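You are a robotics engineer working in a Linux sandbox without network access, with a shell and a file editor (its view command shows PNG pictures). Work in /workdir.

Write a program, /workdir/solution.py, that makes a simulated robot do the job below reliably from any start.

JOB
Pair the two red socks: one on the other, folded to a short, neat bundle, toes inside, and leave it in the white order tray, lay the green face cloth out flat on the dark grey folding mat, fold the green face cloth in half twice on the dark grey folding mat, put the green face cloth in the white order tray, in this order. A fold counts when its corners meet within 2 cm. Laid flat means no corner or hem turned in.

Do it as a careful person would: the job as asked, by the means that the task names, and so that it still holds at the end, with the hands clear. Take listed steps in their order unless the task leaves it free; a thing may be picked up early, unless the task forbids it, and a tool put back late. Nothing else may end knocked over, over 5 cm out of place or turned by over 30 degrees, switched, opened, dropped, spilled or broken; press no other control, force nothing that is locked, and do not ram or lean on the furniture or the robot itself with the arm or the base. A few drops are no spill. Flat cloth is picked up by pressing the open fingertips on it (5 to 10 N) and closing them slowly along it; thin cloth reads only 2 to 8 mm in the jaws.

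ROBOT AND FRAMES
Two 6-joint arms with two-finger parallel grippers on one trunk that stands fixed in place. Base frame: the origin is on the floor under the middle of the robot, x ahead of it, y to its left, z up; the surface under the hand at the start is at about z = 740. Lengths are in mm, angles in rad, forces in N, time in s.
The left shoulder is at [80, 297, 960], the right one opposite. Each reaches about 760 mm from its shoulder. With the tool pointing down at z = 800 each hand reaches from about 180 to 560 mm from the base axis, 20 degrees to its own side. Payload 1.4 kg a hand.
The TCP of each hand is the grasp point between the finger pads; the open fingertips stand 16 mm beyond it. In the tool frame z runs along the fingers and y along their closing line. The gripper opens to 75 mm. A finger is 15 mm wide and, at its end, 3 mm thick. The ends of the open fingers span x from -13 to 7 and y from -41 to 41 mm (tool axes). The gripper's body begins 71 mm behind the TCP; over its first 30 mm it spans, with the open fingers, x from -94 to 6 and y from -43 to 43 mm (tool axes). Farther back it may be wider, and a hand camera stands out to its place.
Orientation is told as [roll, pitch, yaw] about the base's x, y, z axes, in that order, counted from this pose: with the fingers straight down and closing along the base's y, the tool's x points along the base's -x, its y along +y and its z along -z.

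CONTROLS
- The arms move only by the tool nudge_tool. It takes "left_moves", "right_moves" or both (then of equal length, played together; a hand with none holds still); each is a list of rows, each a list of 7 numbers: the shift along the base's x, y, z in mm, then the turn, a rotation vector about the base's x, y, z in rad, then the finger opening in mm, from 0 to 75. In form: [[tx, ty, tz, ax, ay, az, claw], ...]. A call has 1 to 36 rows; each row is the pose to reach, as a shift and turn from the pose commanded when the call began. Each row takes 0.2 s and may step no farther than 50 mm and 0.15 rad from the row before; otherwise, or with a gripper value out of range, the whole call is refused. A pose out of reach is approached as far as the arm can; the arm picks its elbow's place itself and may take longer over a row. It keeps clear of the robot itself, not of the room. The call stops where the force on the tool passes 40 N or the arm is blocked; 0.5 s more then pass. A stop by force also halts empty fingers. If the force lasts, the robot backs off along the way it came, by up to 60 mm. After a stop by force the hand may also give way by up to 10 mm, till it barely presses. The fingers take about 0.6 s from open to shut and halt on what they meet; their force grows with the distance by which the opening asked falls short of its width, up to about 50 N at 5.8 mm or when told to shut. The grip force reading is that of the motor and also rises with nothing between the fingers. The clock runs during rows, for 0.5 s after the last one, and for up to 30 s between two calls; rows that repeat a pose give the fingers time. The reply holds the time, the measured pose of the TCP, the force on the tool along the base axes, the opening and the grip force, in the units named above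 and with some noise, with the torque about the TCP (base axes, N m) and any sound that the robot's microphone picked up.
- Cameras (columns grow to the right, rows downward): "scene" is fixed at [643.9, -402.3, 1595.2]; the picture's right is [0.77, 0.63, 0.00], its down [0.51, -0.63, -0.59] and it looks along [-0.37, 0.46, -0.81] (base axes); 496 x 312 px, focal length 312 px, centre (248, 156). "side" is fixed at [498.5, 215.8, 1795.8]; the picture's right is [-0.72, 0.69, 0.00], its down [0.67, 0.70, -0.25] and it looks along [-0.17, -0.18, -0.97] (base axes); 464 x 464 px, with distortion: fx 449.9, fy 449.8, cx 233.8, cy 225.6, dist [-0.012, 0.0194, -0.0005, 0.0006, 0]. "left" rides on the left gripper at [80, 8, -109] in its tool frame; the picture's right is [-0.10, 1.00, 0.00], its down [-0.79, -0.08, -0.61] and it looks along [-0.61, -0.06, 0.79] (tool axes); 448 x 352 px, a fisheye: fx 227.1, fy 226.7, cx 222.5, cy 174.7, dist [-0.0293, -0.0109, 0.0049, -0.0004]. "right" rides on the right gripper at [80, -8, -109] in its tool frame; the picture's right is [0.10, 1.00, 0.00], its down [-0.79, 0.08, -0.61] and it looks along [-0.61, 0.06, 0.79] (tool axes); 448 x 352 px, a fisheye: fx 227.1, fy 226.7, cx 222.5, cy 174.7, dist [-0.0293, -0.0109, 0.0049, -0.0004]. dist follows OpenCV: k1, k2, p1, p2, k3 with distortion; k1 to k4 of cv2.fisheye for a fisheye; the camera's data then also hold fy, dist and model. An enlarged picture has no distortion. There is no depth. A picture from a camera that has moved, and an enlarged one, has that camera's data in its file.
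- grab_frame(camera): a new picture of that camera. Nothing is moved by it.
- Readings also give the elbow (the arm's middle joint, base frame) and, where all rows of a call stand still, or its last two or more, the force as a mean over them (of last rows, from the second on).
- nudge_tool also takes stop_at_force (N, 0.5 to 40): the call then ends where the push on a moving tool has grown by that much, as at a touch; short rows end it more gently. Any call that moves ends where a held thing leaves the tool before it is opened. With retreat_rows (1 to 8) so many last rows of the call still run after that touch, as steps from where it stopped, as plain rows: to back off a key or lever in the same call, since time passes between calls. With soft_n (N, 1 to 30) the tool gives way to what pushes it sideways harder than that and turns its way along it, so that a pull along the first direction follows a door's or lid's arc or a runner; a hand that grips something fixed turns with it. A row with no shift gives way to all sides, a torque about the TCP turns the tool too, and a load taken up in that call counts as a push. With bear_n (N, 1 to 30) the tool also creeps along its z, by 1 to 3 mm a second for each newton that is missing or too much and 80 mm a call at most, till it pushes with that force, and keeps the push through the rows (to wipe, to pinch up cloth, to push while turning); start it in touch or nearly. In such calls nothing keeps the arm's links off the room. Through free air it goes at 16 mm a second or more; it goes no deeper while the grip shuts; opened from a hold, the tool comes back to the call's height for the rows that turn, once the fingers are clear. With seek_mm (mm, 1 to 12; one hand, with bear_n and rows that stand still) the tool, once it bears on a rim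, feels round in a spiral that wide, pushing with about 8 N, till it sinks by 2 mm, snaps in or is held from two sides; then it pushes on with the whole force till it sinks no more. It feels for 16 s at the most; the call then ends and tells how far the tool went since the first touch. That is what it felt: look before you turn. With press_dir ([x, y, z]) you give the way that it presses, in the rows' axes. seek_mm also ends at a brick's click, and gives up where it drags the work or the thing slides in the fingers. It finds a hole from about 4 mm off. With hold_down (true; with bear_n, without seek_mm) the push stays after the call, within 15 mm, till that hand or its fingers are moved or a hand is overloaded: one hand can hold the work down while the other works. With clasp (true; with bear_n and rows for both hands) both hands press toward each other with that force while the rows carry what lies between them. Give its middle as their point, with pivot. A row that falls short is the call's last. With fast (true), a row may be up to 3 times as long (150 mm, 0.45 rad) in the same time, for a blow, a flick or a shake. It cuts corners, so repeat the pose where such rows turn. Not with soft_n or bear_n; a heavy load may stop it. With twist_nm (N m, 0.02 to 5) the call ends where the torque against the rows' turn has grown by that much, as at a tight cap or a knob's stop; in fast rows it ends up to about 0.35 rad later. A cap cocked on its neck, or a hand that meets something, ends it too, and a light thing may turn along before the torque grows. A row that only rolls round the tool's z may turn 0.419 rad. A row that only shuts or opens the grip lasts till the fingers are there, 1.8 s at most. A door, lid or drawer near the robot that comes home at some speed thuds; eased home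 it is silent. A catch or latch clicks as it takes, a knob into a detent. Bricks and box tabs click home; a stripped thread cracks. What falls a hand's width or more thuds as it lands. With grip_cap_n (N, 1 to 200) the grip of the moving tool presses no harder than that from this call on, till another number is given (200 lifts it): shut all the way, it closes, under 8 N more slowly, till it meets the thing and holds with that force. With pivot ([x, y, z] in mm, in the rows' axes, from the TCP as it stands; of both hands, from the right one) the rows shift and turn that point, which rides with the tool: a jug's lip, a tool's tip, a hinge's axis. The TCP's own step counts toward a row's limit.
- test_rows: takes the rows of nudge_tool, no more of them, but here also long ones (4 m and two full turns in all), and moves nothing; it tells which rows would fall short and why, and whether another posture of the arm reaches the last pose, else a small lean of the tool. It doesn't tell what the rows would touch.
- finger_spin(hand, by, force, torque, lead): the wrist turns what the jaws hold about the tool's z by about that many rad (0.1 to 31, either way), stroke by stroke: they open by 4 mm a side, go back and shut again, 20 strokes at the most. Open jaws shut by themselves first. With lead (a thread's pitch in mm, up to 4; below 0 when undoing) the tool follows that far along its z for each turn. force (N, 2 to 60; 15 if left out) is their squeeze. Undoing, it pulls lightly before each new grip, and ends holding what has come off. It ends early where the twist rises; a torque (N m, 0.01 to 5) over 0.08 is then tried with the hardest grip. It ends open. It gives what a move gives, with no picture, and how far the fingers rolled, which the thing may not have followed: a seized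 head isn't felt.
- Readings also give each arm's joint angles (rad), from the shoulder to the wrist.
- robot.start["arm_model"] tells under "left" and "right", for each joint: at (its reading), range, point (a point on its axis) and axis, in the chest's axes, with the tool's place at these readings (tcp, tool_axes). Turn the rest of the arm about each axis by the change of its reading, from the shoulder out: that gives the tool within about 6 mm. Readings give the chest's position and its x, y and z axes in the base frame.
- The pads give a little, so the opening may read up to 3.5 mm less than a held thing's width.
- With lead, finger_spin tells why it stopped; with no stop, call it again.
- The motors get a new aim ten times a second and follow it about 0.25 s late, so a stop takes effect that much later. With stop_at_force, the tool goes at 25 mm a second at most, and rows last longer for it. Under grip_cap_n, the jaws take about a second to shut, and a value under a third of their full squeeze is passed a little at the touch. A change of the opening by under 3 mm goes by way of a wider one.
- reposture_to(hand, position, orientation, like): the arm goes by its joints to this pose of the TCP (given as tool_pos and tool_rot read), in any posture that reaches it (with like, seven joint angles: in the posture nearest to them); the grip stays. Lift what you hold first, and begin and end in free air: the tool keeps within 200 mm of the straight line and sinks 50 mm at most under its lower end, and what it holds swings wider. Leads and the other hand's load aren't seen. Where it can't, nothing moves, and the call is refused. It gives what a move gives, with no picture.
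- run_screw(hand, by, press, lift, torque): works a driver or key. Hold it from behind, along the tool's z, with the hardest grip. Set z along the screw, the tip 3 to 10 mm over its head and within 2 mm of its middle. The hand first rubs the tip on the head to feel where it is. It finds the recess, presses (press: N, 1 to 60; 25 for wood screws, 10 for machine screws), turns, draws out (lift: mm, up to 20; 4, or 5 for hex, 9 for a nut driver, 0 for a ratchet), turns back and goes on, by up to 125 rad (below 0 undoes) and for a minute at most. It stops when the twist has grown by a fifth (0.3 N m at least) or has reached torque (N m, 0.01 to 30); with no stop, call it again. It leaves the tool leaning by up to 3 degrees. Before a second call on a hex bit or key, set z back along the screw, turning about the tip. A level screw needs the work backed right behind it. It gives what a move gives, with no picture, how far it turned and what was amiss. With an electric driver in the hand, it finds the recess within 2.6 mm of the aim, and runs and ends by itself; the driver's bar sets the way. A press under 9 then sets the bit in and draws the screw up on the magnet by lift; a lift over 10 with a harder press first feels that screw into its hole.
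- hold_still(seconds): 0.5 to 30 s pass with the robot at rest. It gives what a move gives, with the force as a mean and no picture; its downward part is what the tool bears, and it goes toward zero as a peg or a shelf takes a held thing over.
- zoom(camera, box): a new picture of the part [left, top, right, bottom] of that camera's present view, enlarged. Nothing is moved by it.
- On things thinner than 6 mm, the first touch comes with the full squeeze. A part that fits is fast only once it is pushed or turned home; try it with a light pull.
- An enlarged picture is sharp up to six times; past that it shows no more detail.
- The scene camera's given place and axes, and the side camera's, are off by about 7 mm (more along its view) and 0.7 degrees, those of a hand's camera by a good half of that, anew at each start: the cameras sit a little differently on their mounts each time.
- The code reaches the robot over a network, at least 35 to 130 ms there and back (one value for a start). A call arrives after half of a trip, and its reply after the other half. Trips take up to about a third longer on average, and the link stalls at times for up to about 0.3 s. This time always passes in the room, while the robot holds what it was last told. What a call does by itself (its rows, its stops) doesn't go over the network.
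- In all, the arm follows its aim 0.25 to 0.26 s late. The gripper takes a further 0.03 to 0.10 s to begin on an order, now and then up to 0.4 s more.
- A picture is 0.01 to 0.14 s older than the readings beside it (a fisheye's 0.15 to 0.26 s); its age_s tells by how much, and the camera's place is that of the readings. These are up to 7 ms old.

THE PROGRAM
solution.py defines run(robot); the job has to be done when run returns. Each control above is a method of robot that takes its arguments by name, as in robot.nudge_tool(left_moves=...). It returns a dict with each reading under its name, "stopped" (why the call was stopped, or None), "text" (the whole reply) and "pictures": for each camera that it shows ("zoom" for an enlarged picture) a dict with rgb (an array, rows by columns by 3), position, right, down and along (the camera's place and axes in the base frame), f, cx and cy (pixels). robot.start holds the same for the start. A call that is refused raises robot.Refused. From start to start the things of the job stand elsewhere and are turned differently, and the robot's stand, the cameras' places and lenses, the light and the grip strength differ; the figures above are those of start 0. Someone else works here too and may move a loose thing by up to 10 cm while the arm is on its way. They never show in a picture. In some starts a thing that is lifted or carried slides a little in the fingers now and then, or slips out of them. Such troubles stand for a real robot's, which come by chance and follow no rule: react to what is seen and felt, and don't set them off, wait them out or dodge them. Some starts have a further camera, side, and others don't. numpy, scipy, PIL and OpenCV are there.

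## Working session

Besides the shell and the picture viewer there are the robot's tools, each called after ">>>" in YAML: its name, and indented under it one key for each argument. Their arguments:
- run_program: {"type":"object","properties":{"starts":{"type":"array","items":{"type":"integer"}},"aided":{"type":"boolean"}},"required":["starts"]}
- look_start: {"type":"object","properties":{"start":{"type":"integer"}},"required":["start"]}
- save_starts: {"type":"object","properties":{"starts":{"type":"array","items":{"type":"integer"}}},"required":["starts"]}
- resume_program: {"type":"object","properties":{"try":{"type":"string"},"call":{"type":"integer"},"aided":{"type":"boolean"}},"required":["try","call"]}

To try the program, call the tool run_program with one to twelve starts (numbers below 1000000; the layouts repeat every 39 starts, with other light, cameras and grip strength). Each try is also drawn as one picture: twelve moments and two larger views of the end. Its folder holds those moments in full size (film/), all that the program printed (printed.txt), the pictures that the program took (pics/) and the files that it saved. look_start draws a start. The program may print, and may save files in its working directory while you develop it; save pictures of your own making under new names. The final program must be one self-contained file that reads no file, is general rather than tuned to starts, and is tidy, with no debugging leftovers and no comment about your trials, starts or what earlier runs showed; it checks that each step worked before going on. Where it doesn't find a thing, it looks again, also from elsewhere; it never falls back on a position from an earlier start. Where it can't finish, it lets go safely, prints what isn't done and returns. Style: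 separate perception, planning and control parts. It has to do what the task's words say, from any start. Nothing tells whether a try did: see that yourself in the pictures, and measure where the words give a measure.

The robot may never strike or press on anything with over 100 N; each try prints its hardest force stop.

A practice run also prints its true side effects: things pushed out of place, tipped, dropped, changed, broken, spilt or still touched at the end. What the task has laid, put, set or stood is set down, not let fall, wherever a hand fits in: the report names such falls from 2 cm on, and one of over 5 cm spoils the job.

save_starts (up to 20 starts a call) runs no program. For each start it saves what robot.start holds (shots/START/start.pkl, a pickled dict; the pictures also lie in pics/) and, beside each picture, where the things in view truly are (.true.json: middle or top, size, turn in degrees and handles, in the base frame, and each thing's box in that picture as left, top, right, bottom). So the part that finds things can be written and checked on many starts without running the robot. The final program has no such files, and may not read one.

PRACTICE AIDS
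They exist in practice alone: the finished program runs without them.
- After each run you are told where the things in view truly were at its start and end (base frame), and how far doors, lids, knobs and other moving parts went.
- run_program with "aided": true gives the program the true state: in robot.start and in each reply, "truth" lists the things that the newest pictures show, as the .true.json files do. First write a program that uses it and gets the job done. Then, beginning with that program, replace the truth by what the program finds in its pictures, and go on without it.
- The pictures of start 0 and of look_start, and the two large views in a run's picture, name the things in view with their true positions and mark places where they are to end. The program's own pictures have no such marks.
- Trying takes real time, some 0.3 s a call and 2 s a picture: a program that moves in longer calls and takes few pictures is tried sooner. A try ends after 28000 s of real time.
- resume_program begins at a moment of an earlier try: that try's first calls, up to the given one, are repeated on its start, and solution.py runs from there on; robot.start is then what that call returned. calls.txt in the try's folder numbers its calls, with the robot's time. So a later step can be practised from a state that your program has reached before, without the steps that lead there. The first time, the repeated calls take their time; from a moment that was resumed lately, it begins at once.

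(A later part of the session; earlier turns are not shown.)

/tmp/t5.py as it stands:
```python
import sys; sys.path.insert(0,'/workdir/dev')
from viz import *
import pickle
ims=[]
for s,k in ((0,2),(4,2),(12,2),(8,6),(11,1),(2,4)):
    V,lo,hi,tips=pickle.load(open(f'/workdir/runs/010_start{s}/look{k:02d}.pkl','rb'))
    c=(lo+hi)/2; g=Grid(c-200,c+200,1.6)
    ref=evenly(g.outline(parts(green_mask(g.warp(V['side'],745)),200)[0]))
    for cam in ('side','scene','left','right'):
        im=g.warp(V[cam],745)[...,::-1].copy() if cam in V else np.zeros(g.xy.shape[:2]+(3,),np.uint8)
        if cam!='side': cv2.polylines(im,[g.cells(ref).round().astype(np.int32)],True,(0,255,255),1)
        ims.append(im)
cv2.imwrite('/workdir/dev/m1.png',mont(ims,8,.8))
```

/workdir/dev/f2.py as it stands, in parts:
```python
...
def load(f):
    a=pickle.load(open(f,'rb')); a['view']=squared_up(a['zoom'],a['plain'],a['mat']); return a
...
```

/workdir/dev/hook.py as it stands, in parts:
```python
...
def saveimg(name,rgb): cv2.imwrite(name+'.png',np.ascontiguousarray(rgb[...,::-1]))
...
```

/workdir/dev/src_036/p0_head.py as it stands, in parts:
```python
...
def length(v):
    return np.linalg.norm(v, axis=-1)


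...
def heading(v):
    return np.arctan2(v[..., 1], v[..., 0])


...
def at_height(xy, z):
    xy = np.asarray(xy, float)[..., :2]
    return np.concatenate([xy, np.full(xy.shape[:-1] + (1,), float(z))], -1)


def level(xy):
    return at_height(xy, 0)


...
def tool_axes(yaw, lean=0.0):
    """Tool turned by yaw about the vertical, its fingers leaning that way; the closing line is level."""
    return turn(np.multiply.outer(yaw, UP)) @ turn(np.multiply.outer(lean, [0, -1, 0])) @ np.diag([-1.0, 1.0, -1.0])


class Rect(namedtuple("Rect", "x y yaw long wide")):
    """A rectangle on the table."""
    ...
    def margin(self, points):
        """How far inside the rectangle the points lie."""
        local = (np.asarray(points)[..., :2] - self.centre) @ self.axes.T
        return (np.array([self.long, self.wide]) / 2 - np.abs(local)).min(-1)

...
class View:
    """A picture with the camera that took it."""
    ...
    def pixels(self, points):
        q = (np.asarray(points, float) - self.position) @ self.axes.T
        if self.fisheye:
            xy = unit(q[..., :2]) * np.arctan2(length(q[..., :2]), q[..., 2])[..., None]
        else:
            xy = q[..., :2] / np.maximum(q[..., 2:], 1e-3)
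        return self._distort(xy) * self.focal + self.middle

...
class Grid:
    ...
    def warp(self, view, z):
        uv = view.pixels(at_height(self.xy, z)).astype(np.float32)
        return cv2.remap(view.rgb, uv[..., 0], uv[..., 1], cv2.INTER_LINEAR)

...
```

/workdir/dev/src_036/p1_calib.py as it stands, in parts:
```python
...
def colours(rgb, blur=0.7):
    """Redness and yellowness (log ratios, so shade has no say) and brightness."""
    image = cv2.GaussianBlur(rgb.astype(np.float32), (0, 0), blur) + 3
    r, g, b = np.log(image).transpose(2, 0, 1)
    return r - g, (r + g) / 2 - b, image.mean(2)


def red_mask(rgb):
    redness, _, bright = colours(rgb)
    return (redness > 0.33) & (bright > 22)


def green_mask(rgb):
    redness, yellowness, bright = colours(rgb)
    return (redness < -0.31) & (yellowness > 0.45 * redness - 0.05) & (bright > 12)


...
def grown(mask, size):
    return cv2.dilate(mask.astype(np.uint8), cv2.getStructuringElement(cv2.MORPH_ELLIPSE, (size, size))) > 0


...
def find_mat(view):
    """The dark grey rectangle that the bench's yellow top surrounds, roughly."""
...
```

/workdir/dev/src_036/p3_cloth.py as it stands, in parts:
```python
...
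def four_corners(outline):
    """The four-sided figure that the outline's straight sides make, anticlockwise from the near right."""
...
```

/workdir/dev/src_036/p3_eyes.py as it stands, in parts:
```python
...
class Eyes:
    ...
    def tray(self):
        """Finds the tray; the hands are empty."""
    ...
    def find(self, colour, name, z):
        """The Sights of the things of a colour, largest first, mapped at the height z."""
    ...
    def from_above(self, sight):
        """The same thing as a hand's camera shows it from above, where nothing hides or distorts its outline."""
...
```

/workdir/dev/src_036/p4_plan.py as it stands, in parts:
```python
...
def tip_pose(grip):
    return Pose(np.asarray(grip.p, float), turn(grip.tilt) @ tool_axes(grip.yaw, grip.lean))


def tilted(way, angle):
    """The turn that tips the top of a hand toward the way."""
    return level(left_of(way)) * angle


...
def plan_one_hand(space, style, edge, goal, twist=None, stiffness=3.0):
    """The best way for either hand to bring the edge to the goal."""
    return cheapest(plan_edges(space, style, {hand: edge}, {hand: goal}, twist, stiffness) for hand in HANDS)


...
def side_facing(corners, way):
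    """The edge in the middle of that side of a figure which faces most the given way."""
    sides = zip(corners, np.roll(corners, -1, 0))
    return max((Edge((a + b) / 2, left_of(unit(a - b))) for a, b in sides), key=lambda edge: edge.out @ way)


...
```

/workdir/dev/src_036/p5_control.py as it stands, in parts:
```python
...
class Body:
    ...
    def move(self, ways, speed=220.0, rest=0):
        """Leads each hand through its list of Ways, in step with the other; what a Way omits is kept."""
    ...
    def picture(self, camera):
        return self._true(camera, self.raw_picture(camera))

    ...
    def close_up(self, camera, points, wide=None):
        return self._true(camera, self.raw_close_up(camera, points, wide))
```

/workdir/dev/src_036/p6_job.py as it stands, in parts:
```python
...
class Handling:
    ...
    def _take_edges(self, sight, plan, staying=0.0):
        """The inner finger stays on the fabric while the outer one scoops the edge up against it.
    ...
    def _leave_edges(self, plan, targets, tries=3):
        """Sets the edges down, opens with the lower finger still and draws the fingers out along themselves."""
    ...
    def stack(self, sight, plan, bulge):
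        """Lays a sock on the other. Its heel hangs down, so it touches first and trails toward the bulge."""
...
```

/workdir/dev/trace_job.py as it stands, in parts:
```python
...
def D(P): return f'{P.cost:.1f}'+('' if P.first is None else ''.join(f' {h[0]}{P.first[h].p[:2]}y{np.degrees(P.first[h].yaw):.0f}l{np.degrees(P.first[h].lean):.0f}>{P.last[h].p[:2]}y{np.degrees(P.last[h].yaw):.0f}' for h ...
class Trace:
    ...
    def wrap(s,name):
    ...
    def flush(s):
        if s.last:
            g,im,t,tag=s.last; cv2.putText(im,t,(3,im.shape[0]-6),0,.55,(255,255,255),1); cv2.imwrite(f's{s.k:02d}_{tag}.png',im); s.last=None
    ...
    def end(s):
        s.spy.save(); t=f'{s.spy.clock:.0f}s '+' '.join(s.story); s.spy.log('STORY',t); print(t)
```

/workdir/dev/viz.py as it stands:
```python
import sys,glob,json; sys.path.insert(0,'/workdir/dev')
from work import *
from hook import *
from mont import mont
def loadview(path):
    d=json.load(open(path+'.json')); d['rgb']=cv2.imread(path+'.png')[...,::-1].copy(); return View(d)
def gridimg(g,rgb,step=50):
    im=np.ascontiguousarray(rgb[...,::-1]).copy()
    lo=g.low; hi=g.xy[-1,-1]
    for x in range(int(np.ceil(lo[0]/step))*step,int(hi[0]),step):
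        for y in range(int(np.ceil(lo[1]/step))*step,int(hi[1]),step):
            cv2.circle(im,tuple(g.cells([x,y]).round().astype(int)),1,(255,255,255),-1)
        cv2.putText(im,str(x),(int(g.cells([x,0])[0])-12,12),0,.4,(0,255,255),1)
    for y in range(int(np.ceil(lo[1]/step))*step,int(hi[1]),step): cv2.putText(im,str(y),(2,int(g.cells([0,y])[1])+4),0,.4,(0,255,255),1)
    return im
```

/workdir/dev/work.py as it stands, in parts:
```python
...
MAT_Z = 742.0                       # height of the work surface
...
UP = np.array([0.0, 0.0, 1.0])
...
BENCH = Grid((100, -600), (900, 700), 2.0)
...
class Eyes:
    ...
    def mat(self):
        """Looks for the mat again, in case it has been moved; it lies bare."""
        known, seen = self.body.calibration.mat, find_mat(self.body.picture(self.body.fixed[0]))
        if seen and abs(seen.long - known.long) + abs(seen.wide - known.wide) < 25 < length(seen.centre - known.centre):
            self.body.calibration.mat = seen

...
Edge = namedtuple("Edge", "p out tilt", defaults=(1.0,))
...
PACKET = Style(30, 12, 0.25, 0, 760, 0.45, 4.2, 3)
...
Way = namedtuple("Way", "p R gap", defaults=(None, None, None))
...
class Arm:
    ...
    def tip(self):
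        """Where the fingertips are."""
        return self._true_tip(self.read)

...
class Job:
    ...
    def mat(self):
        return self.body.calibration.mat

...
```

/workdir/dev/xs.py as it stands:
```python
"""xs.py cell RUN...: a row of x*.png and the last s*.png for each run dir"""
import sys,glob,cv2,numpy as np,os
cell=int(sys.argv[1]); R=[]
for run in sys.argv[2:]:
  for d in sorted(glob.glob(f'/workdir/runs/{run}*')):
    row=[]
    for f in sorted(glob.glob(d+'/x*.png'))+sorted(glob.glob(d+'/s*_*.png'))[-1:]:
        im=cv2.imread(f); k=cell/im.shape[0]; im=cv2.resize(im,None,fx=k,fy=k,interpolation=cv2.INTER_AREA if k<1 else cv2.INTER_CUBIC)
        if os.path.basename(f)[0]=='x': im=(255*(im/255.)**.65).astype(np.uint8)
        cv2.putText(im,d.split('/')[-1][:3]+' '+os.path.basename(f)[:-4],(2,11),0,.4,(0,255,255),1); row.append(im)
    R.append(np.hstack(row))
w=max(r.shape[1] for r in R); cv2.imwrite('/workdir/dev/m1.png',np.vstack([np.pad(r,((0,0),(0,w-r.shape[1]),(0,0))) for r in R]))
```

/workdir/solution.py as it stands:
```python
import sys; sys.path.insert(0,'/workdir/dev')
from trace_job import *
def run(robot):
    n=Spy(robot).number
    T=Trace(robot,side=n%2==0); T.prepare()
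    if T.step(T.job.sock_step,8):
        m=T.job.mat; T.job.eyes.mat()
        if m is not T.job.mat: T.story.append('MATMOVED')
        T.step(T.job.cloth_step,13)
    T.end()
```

View /workdir/dev/m2.png

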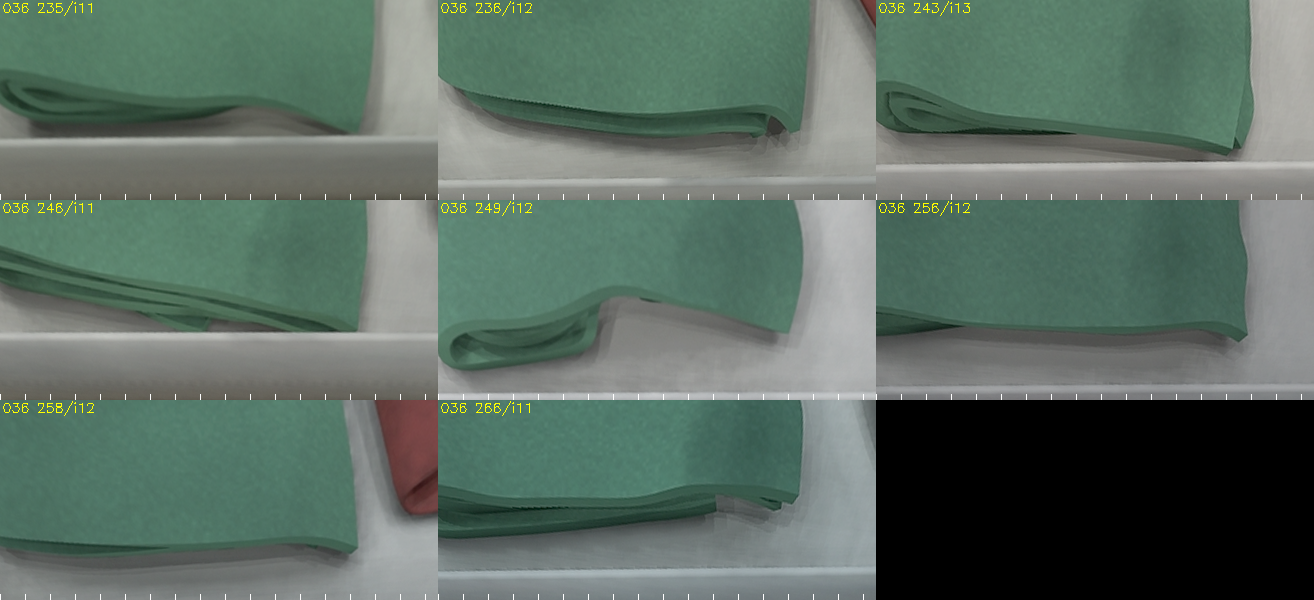

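View /workdir/dev/m1.png

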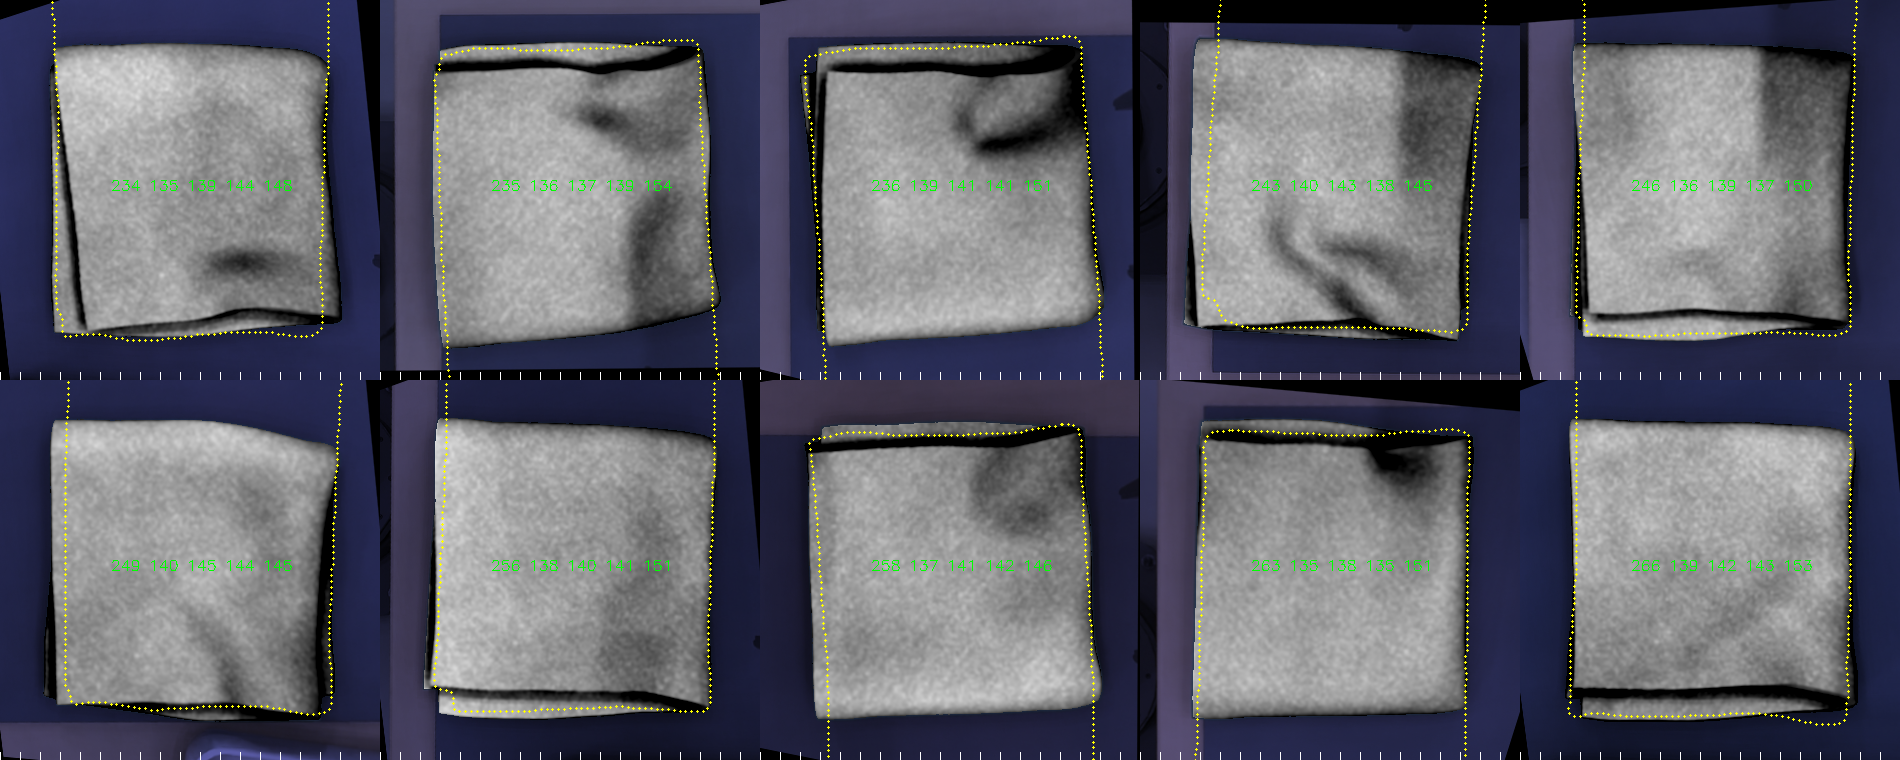

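```bash
cd /workdir; grep "== LOOK\|== DO" runs/036_start266/log.txt | cut -c1-150 | tail -6; sed -n 195,206p runs/036_start266/calls.txt | cut -c1-100; ls shots | tr '\n' ' '
cat > dev/sol_stow.py <<'E'
import sys; sys.path.insert(0,'/workdir/dev')
from trace_job import *
def variant():
    L=open('/workdir/dev/variants').read().strip().split('\n'); open('/workdir/dev/variants','w').write('\n'.join(L[1:]+L[:1])); return L[0]
def run(robot):
    v=variant(); print(v); v=eval(f'dict({v})'); flip,path,spine=v.pop('flip',0),v.pop('path'),np.array([0,v.pop('spine',-1.)]); style=W.PACKET._replace(**v)
    T=Trace(robot,resume=True); job,b,Hd=T.job,T.b,T.job.handling; tray=job.eyes.tray(); job.folds=2; T.inspects=False
    sight=job.eyes.find(green_mask,'cloth',MAT_Z+7)[0]; sight=job.eyes.from_above(sight); edge=side_facing(four_corners(sight.outline),spine)
    goal=Edge(np.array([300.,120]),np.array([-1.,0]))
    plan=plan_one_hand(job.space,style,edge,goal,wrap(heading(goal.out)-heading(edge.out)+flip*np.pi),1.); print(D(plan))
    first,last=plan.first['left'],plan.last['left']; n=[0]
    b.move({'right':[Way([400,-90,860],tool_axes(np.pi/2,0.5),75),Way([400,-60,785],tool_axes(np.pi/2,0.95))]},rest=2); wide=b.picture('right')
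    def snap():
        n[0]+=1; c=b.close_up('right',np.array([[x,y,z] for x in(290,540) for y in(60,120) for z in(738,905)]),wide)
        u,w=np.meshgrid(np.arange(285,545,.7),np.arange(905,722,-.7)); uv=c.pixels(np.stack([u,0*u+85,w],-1)).astype(np.float32)
        saveimg(f'x{n[0]}',cv2.remap(c.rgb,uv[...,0],uv[...,1],cv2.INTER_CUBIC))
    def R(t): return tip_pose(last._replace(tilt=tilted(goal.out,t))).R
    def at(a,z): return at_height(last.p[:2]-a*goal.out,MAT_Z+z)
    inward=level(sight.centre-first.p[:2]); Hd._take_edges(sight,plan); print('gap',b.arms['left'].opening)
    b.move({'left':[Way(first.p+inward+95*UP),Way(at_height(first.p+1.6*inward,930)),Way(at(path[0][0],190),R(path[0][2]))]},speed=130,rest=1)
    for a,z,t in path:
        b.move({'left':[Way(at(a,z),R(t))]},speed=100,rest=2); print(b.arms['left'].tip.p-at(a,z),end=''); snap()
    Hd._leave_edges(plan,{'left':last.p}); snap()
    job.eyes.from_above(job.eyes.find(green_mask,'cloth',MAT_Z+7)[0]); T.flush(); T.end()
E
cp dev/sol_stow.py solution.py
cat > dev/variants <<'E'
path=[(120,150,.45),(120,130,.45),(90,100,.45),(55,65,.45),(0,22,.45)]
path=[(145,150,0),(95,128,0),(50,90,.1),(20,55,.3),(0,22,.45)]
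flip=1,path=[(145,150,0),(95,128,0),(50,90,.1),(20,55,.3),(0,22,.45)]
path=[(145,150,-.3),(95,128,-.3),(55,90,-.2),(25,55,0),(0,22,.3)]
E
```

```text
== DO f1 0.8 l[512.1 184.5]y-95l8>[282.5 187.9]y-85 r[514.8 -66.6]y85l28>[285.2 -49.7]y90 edges l[536.1 184. ]>[255.5 194.4] r[538.8 -67.1]>[257.2 -52
== LOOK 9 call 176 140 283 138 278 t5 d781 m10 y-3 at [332.5  67.2] tray [406. 348.]
== DO f2 0.3 l[331.9 -55.4]y0l8>[332.3 183.1]y0 edges l[332.  -77.4]>[330.2 211.1]
== LOOK 10 call 198 139 141 143 151 t11 d1472 m29 y1 at [331.2 138.1] tray [406. 350.]
== DO stow 0.4 l[330.2  92.9]y0l4>[296.  346.7]y90 edges l[330.9  62.9]>[266.1 345.8]
== LOOK 11 call 221 155 143 146 139 t8 d203 m-181 y2 at [352.9 349.2] tray [406. 350.]
195 288.3 s nudge_tool
196 288.4 s grab_frame
197 290.4 s grab_frame
198 290.5 s zoom
199 290.6 s zoom
200 293.6 s nudge_tool
201 293.7 s grab_frame
202 293.8 s zoom
203 296.9 s nudge_tool
204 300.6 s nudge_tool
205 300.7 s grab_frame
206 301.9 s nudge_tool
0 1 10 11 12 13 14 15 16 17 173 18 19 2 20 21 22 23 24 25 26 27 28 29 3 30 31 32 33 34 35 36 37 38 4 5 6 7 8 9 
```

>>> save_starts:
  starts: [266,241,254]

```text
shots/266: start.pkl, pics/000_scene.true.json, pics/000_right.true.json, pics/000_left.true.json, pics/000_side.true.json
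shots/241: start.pkl, pics/000_scene.true.json, pics/000_right.true.json, pics/000_left.true.json, pics/000_side.true.json
shots/254: start.pkl, pics/000_scene.true.json, pics/000_right.true.json, pics/000_left.true.json, pics/000_side.true.json
```

>>> resume_program:
  try: "036_start266"
  call: 195

```text
start 266: the program ran to its end; ended at 343 s after 41 calls; force stops 0; side effects: none; picture: runs/038_start266/film.png
truly, at the start (base frame, mm): white order tray top [405.0, 348.0, 745.0], turned 92.0 degrees; red sock middle [287.0, 80.0, 746.0]; red sock middle [437.0, 60.0, 746.0]; green face cloth middle [308.0, -210.0, 758.0]; dark grey folding mat top [350.0, 80.0, 742.0], turned 90.0 degrees; white order tray middle [405.0, 348.0, 761.0], turned -88.0 degrees; brown folding box lid flap middle [330.0, -407.0, 741.0], turned to 0.0 degrees (shut 90.0, open 0.0)
truly, at the end (base frame, mm): white order tray top [405.0, 348.0, 745.0], turned 92.0 degrees; red sock middle [500.0, 361.0, 759.0]; red sock middle [493.0, 365.0, 758.0]; green face cloth middle [382.0, 128.0, 754.0]; dark grey folding mat top [350.0, 80.0, 742.0], turned 90.0 degrees; white order tray middle [405.0, 348.0, 761.0], turned -88.0 degrees; brown folding box lid flap middle [330.0, -407.0, 741.0], turned to 0.0 degrees (shut 90.0, open 0.0); blue t-shirt middle [404.0, 770.0, 742.0]; brown folding box right lid wing middle [432.0, -497.0, 741.0], turned to 0.0 degrees (shut 90.0, open 0.0); brown folding box lid middle [330.0, -500.0, 741.0], turned to 0.0 degrees (shut 90.0, open 0.0)
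truly, parts that move: brown folding box lid flap turns from 90 (shut) to 0 (open) degrees: 0 at the start, 0 to 0 on the way, 0 at the end; brown folding box left lid wing turns from 90 (shut) to 0 (open) degrees: 0 at the start, 0 to 0 on the way, 0 at the end; brown folding box lid turns from 90 (shut) to 0 (open) degrees: 0 at the start, 0 to 0 on the way, 0 at the end; brown folding box left back ear turns from 90 (shut) to 0 (open) degrees: 0 at the start, 0 to 0 on the way, 0 at the end; brown folding box back wall turns from 90 (shut) to 0 (open) degrees: -0 at the start, -0 to -0 on the way, -0 at the end; brown folding box right lid wing turns from 90 (shut) to 0 (open) degrees: 0 at the start, 0 to 0 on the way, 0 at the end; brown folding box left side turns from 90 (shut) to 0 (open) degrees: -0 at the start, -0 to -0 on the way, -0 at the end; brown folding box right back ear turns from 90 (shut) to 0 (open) degrees: 0 at the start, 0 to 0 on the way, 0 at the end
path=[(120,150,.45),(120,130,.45),(90,100,.45),(55,65,.45),(0,22,.45)]
0.0 l[328.8  93.9]y0l4>[330. 120.]y-90
gap 7.8
[0.4 4.1 7.6][1.5 3.1 7. ][ 3.   3.  -1.9][ 3.3  2.8 -2.2][4.2 0.6 3.2]343s
```

```bash
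cd /workdir; python3 dev/xs.py 215 038_
```

```text
(no output)
```

>>> resume_program:
  try: "036_start266"
  call: 195

```text
start 266: the program ran to its end; ended at 343 s after 42 calls; force stops 0; side effects: none; picture: runs/039_start266/film.png
truly, at the start (base frame, mm): white order tray top [405.0, 348.0, 745.0], turned 92.0 degrees; red sock middle [287.0, 80.0, 746.0]; red sock middle [437.0, 60.0, 746.0]; green face cloth middle [308.0, -210.0, 758.0]; dark grey folding mat top [350.0, 80.0, 742.0], turned 90.0 degrees; white order tray middle [405.0, 348.0, 761.0], turned -88.0 degrees; brown folding box lid flap middle [330.0, -407.0, 741.0], turned to 0.0 degrees (shut 90.0, open 0.0)
truly, at the end (base frame, mm): white order tray top [405.0, 348.0, 745.0], turned 92.0 degrees; red sock middle [500.0, 361.0, 759.0]; red sock middle [493.0, 365.0, 758.0]; green face cloth middle [381.0, 130.0, 754.0]; dark grey folding mat top [350.0, 80.0, 742.0], turned 90.0 degrees; white order tray middle [405.0, 348.0, 761.0], turned -88.0 degrees; brown folding box lid flap middle [330.0, -407.0, 741.0], turned to 0.0 degrees (shut 90.0, open 0.0); blue t-shirt middle [404.0, 770.0, 742.0]; brown folding box right lid wing middle [432.0, -497.0, 741.0], turned to 0.0 degrees (shut 90.0, open 0.0); brown folding box lid middle [330.0, -500.0, 741.0], turned to 0.0 degrees (shut 90.0, open 0.0)
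truly, parts that move: brown folding box lid flap turns from 90 (shut) to 0 (open) degrees: 0 at the start, 0 to 0 on the way, 0 at the end; brown folding box left lid wing turns from 90 (shut) to 0 (open) degrees: 0 at the start, 0 to 0 on the way, 0 at the end; brown folding box lid turns from 90 (shut) to 0 (open) degrees: 0 at the start, 0 to 0 on the way, 0 at the end; brown folding box left back ear turns from 90 (shut) to 0 (open) degrees: 0 at the start, 0 to 0 on the way, 0 at the end; brown folding box back wall turns from 90 (shut) to 0 (open) degrees: -0 at the start, -0 to -0 on the way, -0 at the end; brown folding box right lid wing turns from 90 (shut) to 0 (open) degrees: 0 at the start, 0 to 0 on the way, 0 at the end; brown folding box left side turns from 90 (shut) to 0 (open) degrees: -0 at the start, -0 to -0 on the way, -0 at the end; brown folding box right back ear turns from 90 (shut) to 0 (open) degrees: 0 at the start, 0 to 0 on the way, 0 at the end
path=[(145,150,0),(95,128,0),(50,90,.1),(20,55,.3),(0,22,.45)]
0.0 l[329.7  93.7]y0l4>[330. 120.]y-90
gap 7.8
[ 3.7  3.6 10.4][ 4.1  6.7 -9.9][-1.4  4.8 -8.9][-2.5  5.7 -6.6][0.8 3.7 1.6]343s
```

>>> resume_program:
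  try: "036_start266"
  call: 195

```text
start 266: the program crashed; ended at 298 s after 9 calls; force stops 0; side effects: none; picture: runs/040_start266/film.png
truly, at the start (base frame, mm): white order tray top [405.0, 348.0, 745.0], turned 92.0 degrees; red sock middle [287.0, 80.0, 746.0]; red sock middle [437.0, 60.0, 746.0]; green face cloth middle [308.0, -210.0, 758.0]; dark grey folding mat top [350.0, 80.0, 742.0], turned 90.0 degrees; white order tray middle [405.0, 348.0, 761.0], turned -88.0 degrees; brown folding box lid flap middle [330.0, -407.0, 741.0], turned to 0.0 degrees (shut 90.0, open 0.0)
truly, at the end (base frame, mm): white order tray top [405.0, 348.0, 745.0], turned 92.0 degrees; red sock middle [500.0, 361.0, 759.0]; red sock middle [493.0, 365.0, 758.0]; green face cloth middle [328.0, 140.0, 754.0]; dark grey folding mat top [350.0, 80.0, 742.0], turned 90.0 degrees; brown folding box left lid wing middle [228.0, -497.0, 741.0], turned to 0.0 degrees (shut 90.0, open 0.0); brown folding box lid middle [330.0, -500.0, 741.0], turned to 0.0 degrees (shut 90.0, open 0.0); brown folding box left back ear middle [217.0, -599.0, 741.0], turned to 0.0 degrees (shut 90.0, open 0.0); brown folding box lid flap middle [330.0, -407.0, 741.0], turned to 0.0 degrees (shut 90.0, open 0.0); brown folding box back wall middle [330.0, -598.0, 741.0], turned to -0.0 degrees (shut 90.0, open 0.0); brown folding box right lid wing middle [432.0, -497.0, 741.0], turned to 0.0 degrees (shut 90.0, open 0.0); white order tray middle [405.0, 348.0, 761.0], turned -88.0 degrees; brown folding box left side middle [217.0, -702.0, 741.0], turned to -0.0 degrees (shut 90.0, open 0.0); brown folding box right back ear middle [443.0, -599.0, 741.0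], turned to 0.0 degrees (shut 90.0, open 0.0); brown folding box middle [330.0, -702.0, 741.0], turned 0.0 degrees; brown folding box right side middle [443.0, -702.0, 741.0], turned to -0.0 degrees (shut 90.0, open 0.0)
truly, parts that move: brown folding box lid flap turns from 90 (shut) to 0 (open) degrees: 0 at the start, 0 to 0 on the way, 0 at the end; brown folding box left lid wing turns from 90 (shut) to 0 (open) degrees: 0 at the start, 0 to 0 on the way, 0 at the end; brown folding box lid turns from 90 (shut) to 0 (open) degrees: 0 at the start, 0 to 0 on the way, 0 at the end; brown folding box left back ear turns from 90 (shut) to 0 (open) degrees: 0 at the start, 0 to 0 on the way, 0 at the end; brown folding box back wall turns from 90 (shut) to 0 (open) degrees: -0 at the start, -0 to -0 on the way, -0 at the end; brown folding box right lid wing turns from 90 (shut) to 0 (open) degrees: 0 at the start, 0 to 0 on the way, 0 at the end; brown folding box left side turns from 90 (shut) to 0 (open) degrees: -0 at the start, -0 to -0 on the way, -0 at the end; brown folding box right back ear turns from 90 (shut) to 0 (open) degrees: 0 at the start, 0 to 0 on the way, 0 at the end
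flip=1,path=[(145,150,0),(95,128,0),(50,90,.1),(20,55,.3),(0,22,.45)]
0.0 r[329.7  93.7]y0l4>[330. 120.]y90
Traceback (most recent call last):
  File "solution.py", line 11, in run
    first,last=plan.first['left'],plan.last['left']; n=[0]
               ~~~~~~~~~~^^^^^^^^
KeyError: 'left'
```

>>> resume_program:
  try: "036_start266"
  call: 195

```text
start 266: the program ran to its end; ended at 344 s after 42 calls; force stops 0; side effects: none; picture: runs/041_start266/film.png
truly, at the start (base frame, mm): white order tray top [405.0, 348.0, 745.0], turned 92.0 degrees; red sock middle [287.0, 80.0, 746.0]; red sock middle [437.0, 60.0, 746.0]; green face cloth middle [308.0, -210.0, 758.0]; dark grey folding mat top [350.0, 80.0, 742.0], turned 90.0 degrees; white order tray middle [405.0, 348.0, 761.0], turned -88.0 degrees; brown folding box lid flap middle [330.0, -407.0, 741.0], turned to 0.0 degrees (shut 90.0, open 0.0)
truly, at the end (base frame, mm): white order tray top [405.0, 348.0, 745.0], turned 92.0 degrees; red sock middle [500.0, 361.0, 759.0]; red sock middle [493.0, 365.0, 758.0]; green face cloth middle [382.0, 126.0, 754.0]; dark grey folding mat top [350.0, 80.0, 742.0], turned 90.0 degrees; white order tray middle [405.0, 348.0, 761.0], turned -88.0 degrees; brown folding box lid flap middle [330.0, -407.0, 741.0], turned to 0.0 degrees (shut 90.0, open 0.0); blue t-shirt middle [404.0, 770.0, 742.0]; brown folding box right lid wing middle [432.0, -497.0, 741.0], turned to 0.0 degrees (shut 90.0, open 0.0); brown folding box lid middle [330.0, -500.0, 741.0], turned to 0.0 degrees (shut 90.0, open 0.0)
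truly, parts that move: brown folding box lid flap turns from 90 (shut) to 0 (open) degrees: 0 at the start, 0 to 0 on the way, 0 at the end; brown folding box left lid wing turns from 90 (shut) to 0 (open) degrees: 0 at the start, 0 to 0 on the way, 0 at the end; brown folding box lid turns from 90 (shut) to 0 (open) degrees: 0 at the start, 0 to 0 on the way, 0 at the end; brown folding box left back ear turns from 90 (shut) to 0 (open) degrees: 0 at the start, 0 to 0 on the way, 0 at the end; brown folding box back wall turns from 90 (shut) to 0 (open) degrees: -0 at the start, -0 to -0 on the way, -0 at the end; brown folding box right lid wing turns from 90 (shut) to 0 (open) degrees: 0 at the start, 0 to 0 on the way, 0 at the end; brown folding box left side turns from 90 (shut) to 0 (open) degrees: -0 at the start, -0 to -0 on the way, -0 at the end; brown folding box right back ear turns from 90 (shut) to 0 (open) degrees: 0 at the start, 0 to 0 on the way, 0 at the end
path=[(145,150,-.3),(95,128,-.3),(55,90,-.2),(25,55,0),(0,22,.3)]
0.0 l[329.6  93.7]y0l4>[330. 120.]y-90
gap 7.8
[4.4 4.5 5.8][  5.8   7.2 -11.8][ 4.3  2.8 -9.2][-3.1  4.9 -7.4][-3.5  7.8 -2.4]344s
```

```bash
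cd /workdir; ls runs | tail -5; python3 dev/xs.py 200 $(ls runs | tail -4)
```

```text
036_start266
038_start266
039_start266
040_start266
041_start266Traceback (most recent call last):
  File "/workdir/dev/xs.py", line 11, in <module>
    R.append(np.hstack(row))
             ~~~~~~~~~^^^^^
    return _nx.concatenate(arrs, 1, dtype=dtype, casting=casting)
           ~~~~~~~~~~~~~~~^^^^^^^^^^^^^^^^^^^^^^^^^^^^^^^^^^^^^^^
ValueError: need at least one array to concatenate
```

```bash
cd /workdir; python3 dev/xs.py 200 038 039 041
```

```text
(no output)
```

View /workdir/dev/m1.png

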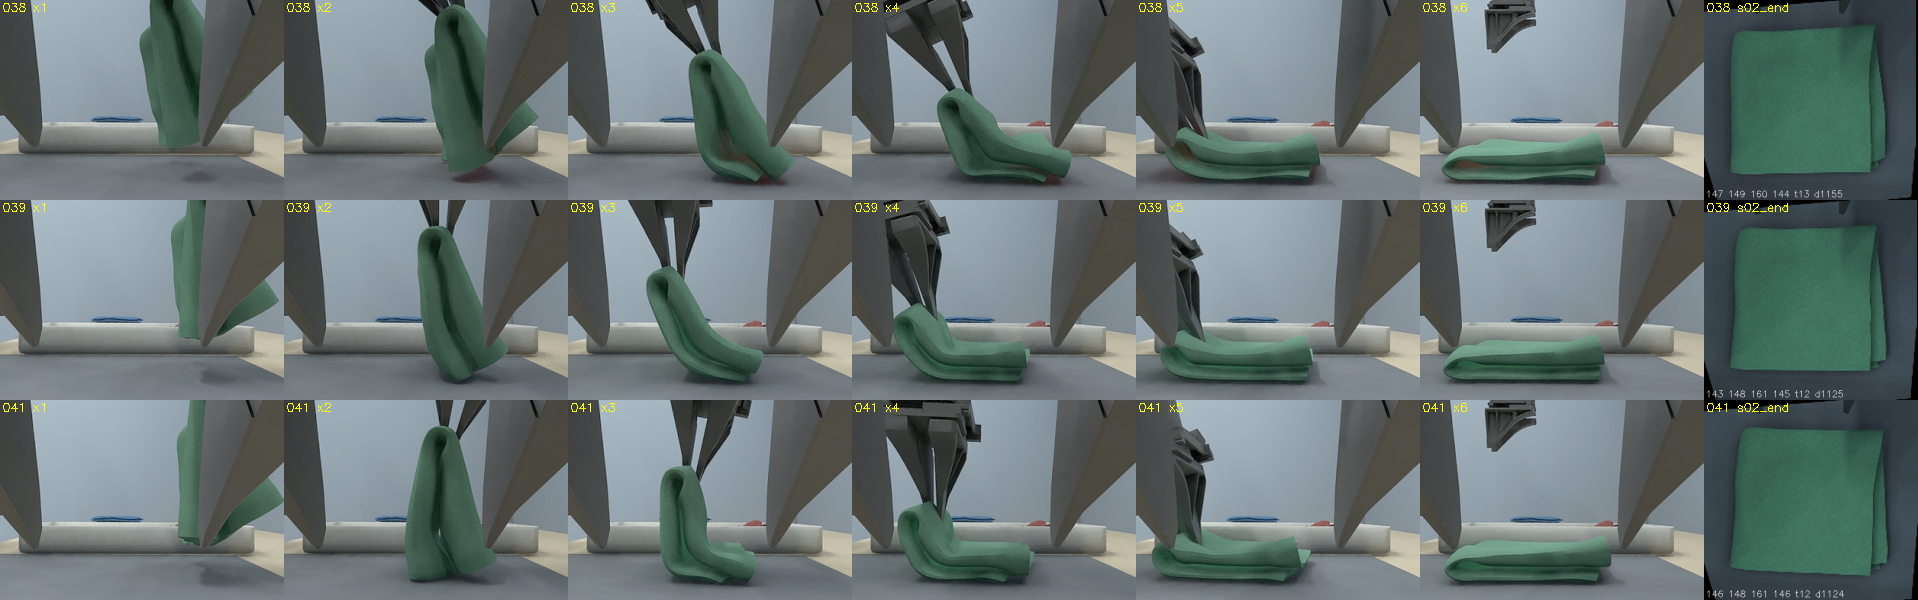

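```bash
cd /workdir; sed -n 1,135p src/p1_calib.py; python3 - <<'E'
import cv2,numpy as np,glob
a=[cv2.imread(f) for f in ('shots/241/pics/000_scene.png','shots/241/pics/000_side.png')]
b=[cv2.imread(f) for f in sorted(glob.glob('runs/036_start254/s0[1-5]_*.png'))]
r=lambda im,h:cv2.resize(im,None,fx=h/im.shape[0],fy=h/im.shape[0])
A=np.hstack([r(x,340) for x in a]); B=np.hstack([r(x,260) for x in b]); w=max(A.shape[1],B.shape[1])
cv2.imwrite('dev/m1.png',np.vstack([np.pad(x,((0,0),(0,w-x.shape[1]),(0,0))) for x in (A,B)]))
E
grep "==\|drift" runs/036_start254/log.txt | cut -c1-170 | head -24
```

```text
# ======================================================================================
# Perception: colours, the mat, and calibration against it
# ======================================================================================

def colours(rgb, blur=0.7):
    """Redness and yellowness (log ratios, so shade has no say) and brightness."""
    image = cv2.GaussianBlur(rgb.astype(np.float32), (0, 0), blur) + 3
    r, g, b = np.log(image).transpose(2, 0, 1)
    return r - g, (r + g) / 2 - b, image.mean(2)


def red_mask(rgb):
    redness, _, bright = colours(rgb)
    return (redness > 0.33) & (bright > 22)


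def green_mask(rgb):
    redness, yellowness, bright = colours(rgb)
    return (redness < -0.31) & (yellowness > 0.45 * redness - 0.05) & (bright > 12)


def parts(mask, least):
    """Connected parts of a mask with at least so many cells, largest first."""
    count, labels, stats, _ = cv2.connectedComponentsWithStats(mask.astype(np.uint8), connectivity=4)
    order = sorted(range(1, count), key=lambda i: -stats[i, cv2.CC_STAT_AREA])
    return [labels == i for i in order if stats[i, cv2.CC_STAT_AREA] >= least]


def opened(mask, size):
    disc = cv2.getStructuringElement(cv2.MORPH_ELLIPSE, (size, size))
    return cv2.morphologyEx(mask.astype(np.uint8), cv2.MORPH_OPEN, disc) > 0


def grown(mask, size):
    return cv2.dilate(mask.astype(np.uint8), cv2.getStructuringElement(cv2.MORPH_ELLIPSE, (size, size))) > 0


BENCH = Grid((100, -600), (900, 700), 2.0)


def bench_mask(redness, yellowness, bright):
    return (yellowness > 0.07) & (np.abs(redness - 0.04) < 0.15) & (bright > 70)


def find_tray(view, last=None):
    """The tray's rim: a bright line round a white area on the yellow bench.

    Near the place where it was last seen, the tray is also found when a good part of it is hidden.
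    """
    redness, yellowness, bright = colours(BENCH.warp(view, MAT_Z + TRAY_HEIGHT - 2), 0.8)
    bench = bench_mask(redness, yellowness, bright)
    if bench.sum() < 2000:
        return None
    light, tint = np.median(bright[bench]), np.median(yellowness[bench])
    pale = (yellowness < tint - 0.1) & (np.abs(redness) < 0.16)
    area = ((pale & (bright > 0.9 * light)).astype(np.float32) - (bench & (yellowness > tint - 0.07)))
    line = np.minimum(cv2.morphologyEx(np.log(bright), cv2.MORPH_TOPHAT, np.ones((9, 9))), 0.3) * (bright > 0.8 * light)
    around, best = Grid((-220, -220), (221, 221), BENCH.cell), (0.5 if last else 0.9, None)
    moved = length(BENCH.xy - last.centre) if last else 0
    doubt = 0.05 * (1 - np.exp(-(moved / 12) ** 2)) + (moved > 130)
    for yaw in np.arange(-0.6, 0.61, 0.015):
        depth = Rect(0, 0, yaw, *TRAY_SIZE).margin(around.xy)
        inside, outside, rim = depth > 0, (depth < -2) & (depth > -16), np.exp(-((depth - 3) / 3) ** 2)
        score = cv2.filter2D(area, -1, inside / inside.sum() - 0.6 * outside / outside.sum(), borderType=0)
        score += cv2.filter2D(line, -1, 3 * rim / rim.sum(), borderType=0) - doubt
        if score.max() > best[0]:
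            best = (score.max(), Rect(*BENCH.xy.reshape(-1, 2)[score.argmax()], yaw, *TRAY_SIZE))
    return best[1]


def find_mat(view):
    """The dark grey rectangle that the bench's yellow top surrounds, roughly."""
    top = BENCH.warp(view, MAT_Z)
    redness, yellowness, bright = colours(top, 1.0)
    bench = bench_mask(redness, yellowness, bright)
    if bench.sum() < 5000:
        return None
    light, tint = np.median(bright[bench]), np.median(yellowness[bench])
    grey = (np.abs(yellowness - tint + 0.36) < 0.15) & (np.abs(redness + 0.12) < 0.2)
    grey &= (bright > 0.33 * light) & (bright < 0.72 * light)
    best, best_score = None, 0.6
    for part in parts(opened(grey | grown(red_mask(top), 5), 9), 12000):
        rect = Rect.around(BENCH.xy[part])
        rim = grown(part, 13) & ~grown(part, 5)
        score = part.sum() * BENCH.cell ** 2 / (rect.long * rect.wide) * min(1, 2 * bench[rim].mean())
        if score > best_score and rect.long < 520:
            best, best_score = rect, score
    return best


def mat_edges(view, mat, reach=45):
    """Pixels on the mat's edges near where they are expected, as (edge number, pixels)."""
    redness, yellowness, bright = colours(view.rgb)
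    image = view.rgb.astype(np.float32)
    warmth = cv2.GaussianBlur(image[..., :2].mean(2) - image[..., 2], (0, 0), 0.6)
    across, found = np.arange(-reach, reach + 0.1, 0.5), []
    for number, (a, b) in enumerate(zip(mat.corners, np.roll(mat.corners, -1, 0))):
        along = np.arange(4, length(b - a) - 3, 4.0)
        points = at_height(a + along[:, None, None] * unit(b - a) - across[:, None] * left_of(unit(b - a)), MAT_Z)
        (red_in, red_out), (yellow_in, yellow_out), (bright_in, bright_out) = (
            (values[:, :-20], values[:, 20:]) for values in
            (view.sample(channel, points) for channel in (redness, yellowness, bright)))
        like_edge = (yellow_out - yellow_in > 0.2) & (np.abs(red_out - 0.04) < 0.2) & (np.abs(red_in + 0.12) < 0.18)
        like_edge &= (bright_in > 0.38 * bright_out) & (bright_in < 0.8 * bright_out)
        slope = ndimage.gaussian_filter1d(view.sample(warmth, points), 3, axis=1, order=1)[:, 10:-10]
        slope = np.nan_to_num(np.where(like_edge, slope, 0))
        rows = np.nonzero(slope.max(1) > 1)[0]
        if len(rows) < 15:
            continue
        columns = slope[rows].argmax(1) + 10
        straight = on_one_line(along[rows], across[columns], 1.2)
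        if straight.sum() >= 15:
            found.append((number, view.pixels(points[rows, columns][straight])))
    return found


def on_one_line(x, y, tolerance):
    """The largest set of points on one gently sloping line."""
    best = np.zeros(len(x), bool)
    for slope in np.arange(-0.2, 0.2, 0.004):
        rest = y - slope * x
        near = np.abs(rest[:, None] - rest) < tolerance
        best = max(best, near[near.sum(1).argmax()], key=np.sum)
    return best


def edge_misses(view, edges, mat):
    """How far off the mat's edges their pixels fall, for each edge."""
    corners = mat.corners
    return [(view.on_plane(pixels, MAT_Z) - corners[number]) @ left_of(unit(corners[(number + 1) % 4] - corners[number]))
            for number, pixels in edges]


== LOOK 1 call 20 [a19.1 290x118 s313][a19.1 290x119 s312] at [441.6 -89.3] tray [402. 214.]
== DO stack 1.1 l[322.8  46.5]y0l4>[471.4  26.8]y0 r[ 206.8 -163.8]y-60l-28>[ 356.4 -183.7]y-60 edges l[323.2  66.5]>[471.5  46.8] r[ 190.  -174.6]>[ 339.6 -194.5]
drift [-3. -2.] 0.005
drift [-2.  0.] 0.006
== LOOK 2 call 37 [a21.1 289x119 s303] at [439.5 -88.1] tray [402. 214.]
== ABOVE a21.5 295x119 at [438.1 -90.2] off [-1.5 -2.1]
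== DO toe 0.1 r[ 364.  -180.7]y-55l4>[446.9 -91.9]y-30 edges r[ 339.7 -198.4]>[462.1 -66. ]
drift [5. 4.] 0.025
== LOOK 3 call 57 [a15.2 214x96 s203] at [457.8 -66. ] tray [402. 214.]
== ABOVE a15.0 215x94 at [457.1 -65.9] off [-0.7  0.1]
== DO cuff 0.1 r[464.6   7. ]y-5l24>[ 430.9 -130.5]y-25 edges r[466.8  38.9]>[ 416.9 -159.2]
drift [-3.  7.] 0.007
== LOOK 4 call 78 [a14.1 179x116 s192] at [ 438.1 -136.7] tray [402. 214.]
== ABOVE a13.8 180x113 at [ 437.2 -135.4] off [-0.9  1.3]
== DO cuff 0.0 r[425.9 -63.5]y5l8>[ 436.4 -198.3]y5 edges r[422.4 -31.7]>[ 437.9 -230.3]
drift [-1.  6.] 0.015
== LOOK 5 call 100 [a13.1 136x134 s172] at [ 446.9 -200.1] tray [402. 214.]
== ABOVE a12.7 136x131 at [ 446. -199.] off [-1.   1.1]
== LOOK 6 call 110 [a13.1 135x134 s172] at [ 447. -200.] tray [402. 214.]
== ABOVE a12.7 135x131 at [ 446.1 -198.9] off [-0.9  1.1]
== LOOK 7 call 120 [a13.1 135x134 s172] at [ 447. -200.] tray [402. 214.]
== ABOVE a12.7 135x131 at [ 446.3 -198.8] off [-0.7  1.2]
== LOOK 8 call 130 [a13.1 135x134 s172] at [ 447. -200.] tray [402. 214.]
== ABOVE a12.7 136x131 at [ 445.9 -198.9] off [-1.   1.1]
```

View /workdir/dev/m1.png

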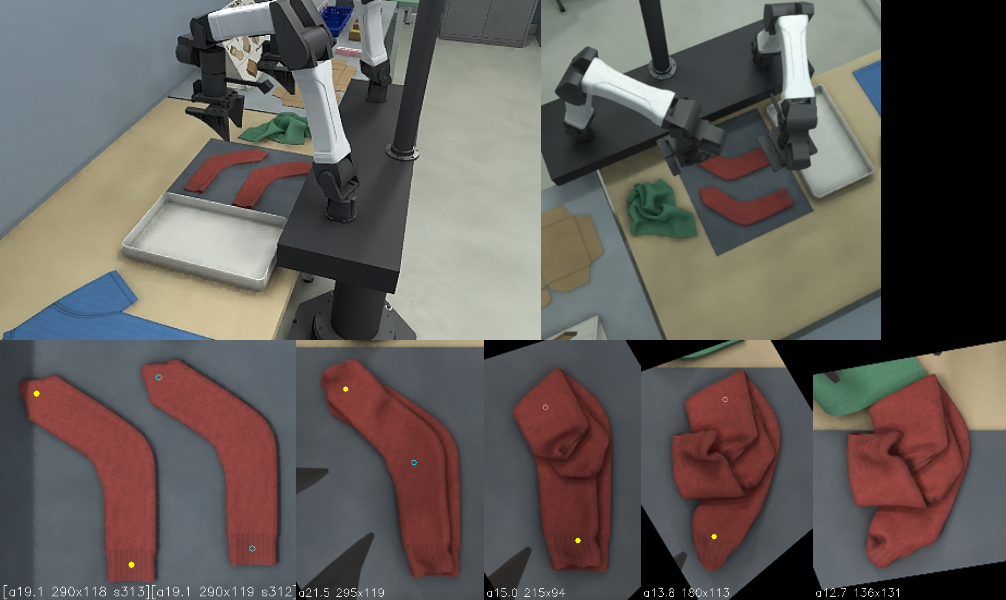

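```bash
cd /workdir; cat > dev/t8.py <<'E'
"""colour statistics of the mat and the bench, and whether mat and tray are found, in every saved start"""
import sys; sys.path.insert(0,'/workdir/dev')
from t5 import *
import os
np.set_printoptions(precision=2)
def truth(n):
    T=[]
    for f in glob.glob(f'/workdir/shots/{n}/**/*.true.json',recursive=True):
        t=json.load(open(f)); T+=t if isinstance(t,list) else t['things']
    t=[t for t in T if t['name']=='white order tray' and 'top' in t][0]; tray=Rect(*t['top'][:2],wrap(np.radians(t['yaw']-90),np.pi),340,210)
    t=[t for t in T if 'mat' in t['name']][0]; c=t.get('top') or t.get('middle'); return Rect(*c[:2],0,390,330),tray
if __name__=='__main__':
  rows=[]
  for n in (map(int,sys.argv[1].split(',')) if sys.argv[1]!='all' else sorted(map(int,os.listdir('/workdir/shots')))):
    st=pickle.load(open(f'/workdir/shots/{n}/start.pkl','rb')); mat,tray=truth(n)
    for cam in('scene','side'):
        if cam not in st['pictures']: continue
        v=View(st['pictures'][cam]); top=BENCH.warp(v,MAT_Z); r,y,b=colours(top,1.); m=mat.margin(BENCH.xy)
        i=(m>15)&~grown(red_mask(top)|green_mask(top),9)&(b>25); o=(m<-15)&(m>-50)&(tray.margin(BENCH.xy)<-25)&(y>np.median(y[i])+.15)&~grown(green_mask(top),9)
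        row=[np.median(c[k]) for k in(i,o) for c in(r,y,b)]; f=find_mat(v); ok=f is not None and length(f.centre-mat.centre)<35
        rows.append(row)
        if not ok and cam=='scene' or sys.argv[1]!='all': print(n,cam,np.array(row),f and np.array(f))
  rows=np.array(rows); rel=np.c_[rows,rows[:,0]-rows[:,3],rows[:,1]-rows[:,4],rows[:,2]/rows[:,5]]; print(np.percentile(rel,[0,5,50,95,100],axis=0))
E
python3 dev/t8.py 241; python3 dev/t8.py all
```

```text
241 scene [ -0.08  -0.09  87.37   0.06   0.26 150.67] None
241 side [ -0.13  -0.11  71.09   0.03   0.25 125.99] [343.   120.    -1.57 460.   422.  ]
[[ -0.13  -0.11  71.09   0.03   0.25 125.99  -0.15  -0.36   0.56]
 [ -0.12  -0.11  71.9    0.03   0.25 127.22  -0.15  -0.36   0.57]
 [ -0.1   -0.1   79.23   0.04   0.26 138.33  -0.15  -0.35   0.57]
 [ -0.08  -0.09  86.56   0.06   0.26 149.43  -0.14  -0.35   0.58]
 [ -0.08  -0.09  87.37   0.06   0.26 150.67  -0.14  -0.35   0.58]]
6 scene [ -0.08  -0.11 106.02   0.07   0.22 179.78] None
9 scene [ -0.15  -0.17  82.88   0.01   0.18 143.91] [464.  82.   0. 480. 324.]
27 scene [ -0.14  -0.18  83.27   0.02   0.19 147.  ] [406.  78.   0. 488. 328.]
36 scene [ -0.12  -0.17  98.39   0.04   0.17 169.94] None
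241 scene [ -0.08  -0.09  87.37   0.06   0.26 150.67] None
[[ -0.19  -0.24  57.78  -0.03   0.11 102.45  -0.16  -0.37   0.52]
 [ -0.16  -0.22  67.34  -0.     0.13 121.42  -0.16  -0.37   0.55]
 [ -0.12  -0.14  83.81   0.04   0.21 147.09  -0.15  -0.35   0.57]
 [ -0.06  -0.06 101.21   0.09   0.3  174.33  -0.15  -0.34   0.6 ]
 [  0.01   0.01 137.12   0.16   0.36 236.66  -0.11  -0.31   0.61]]
```

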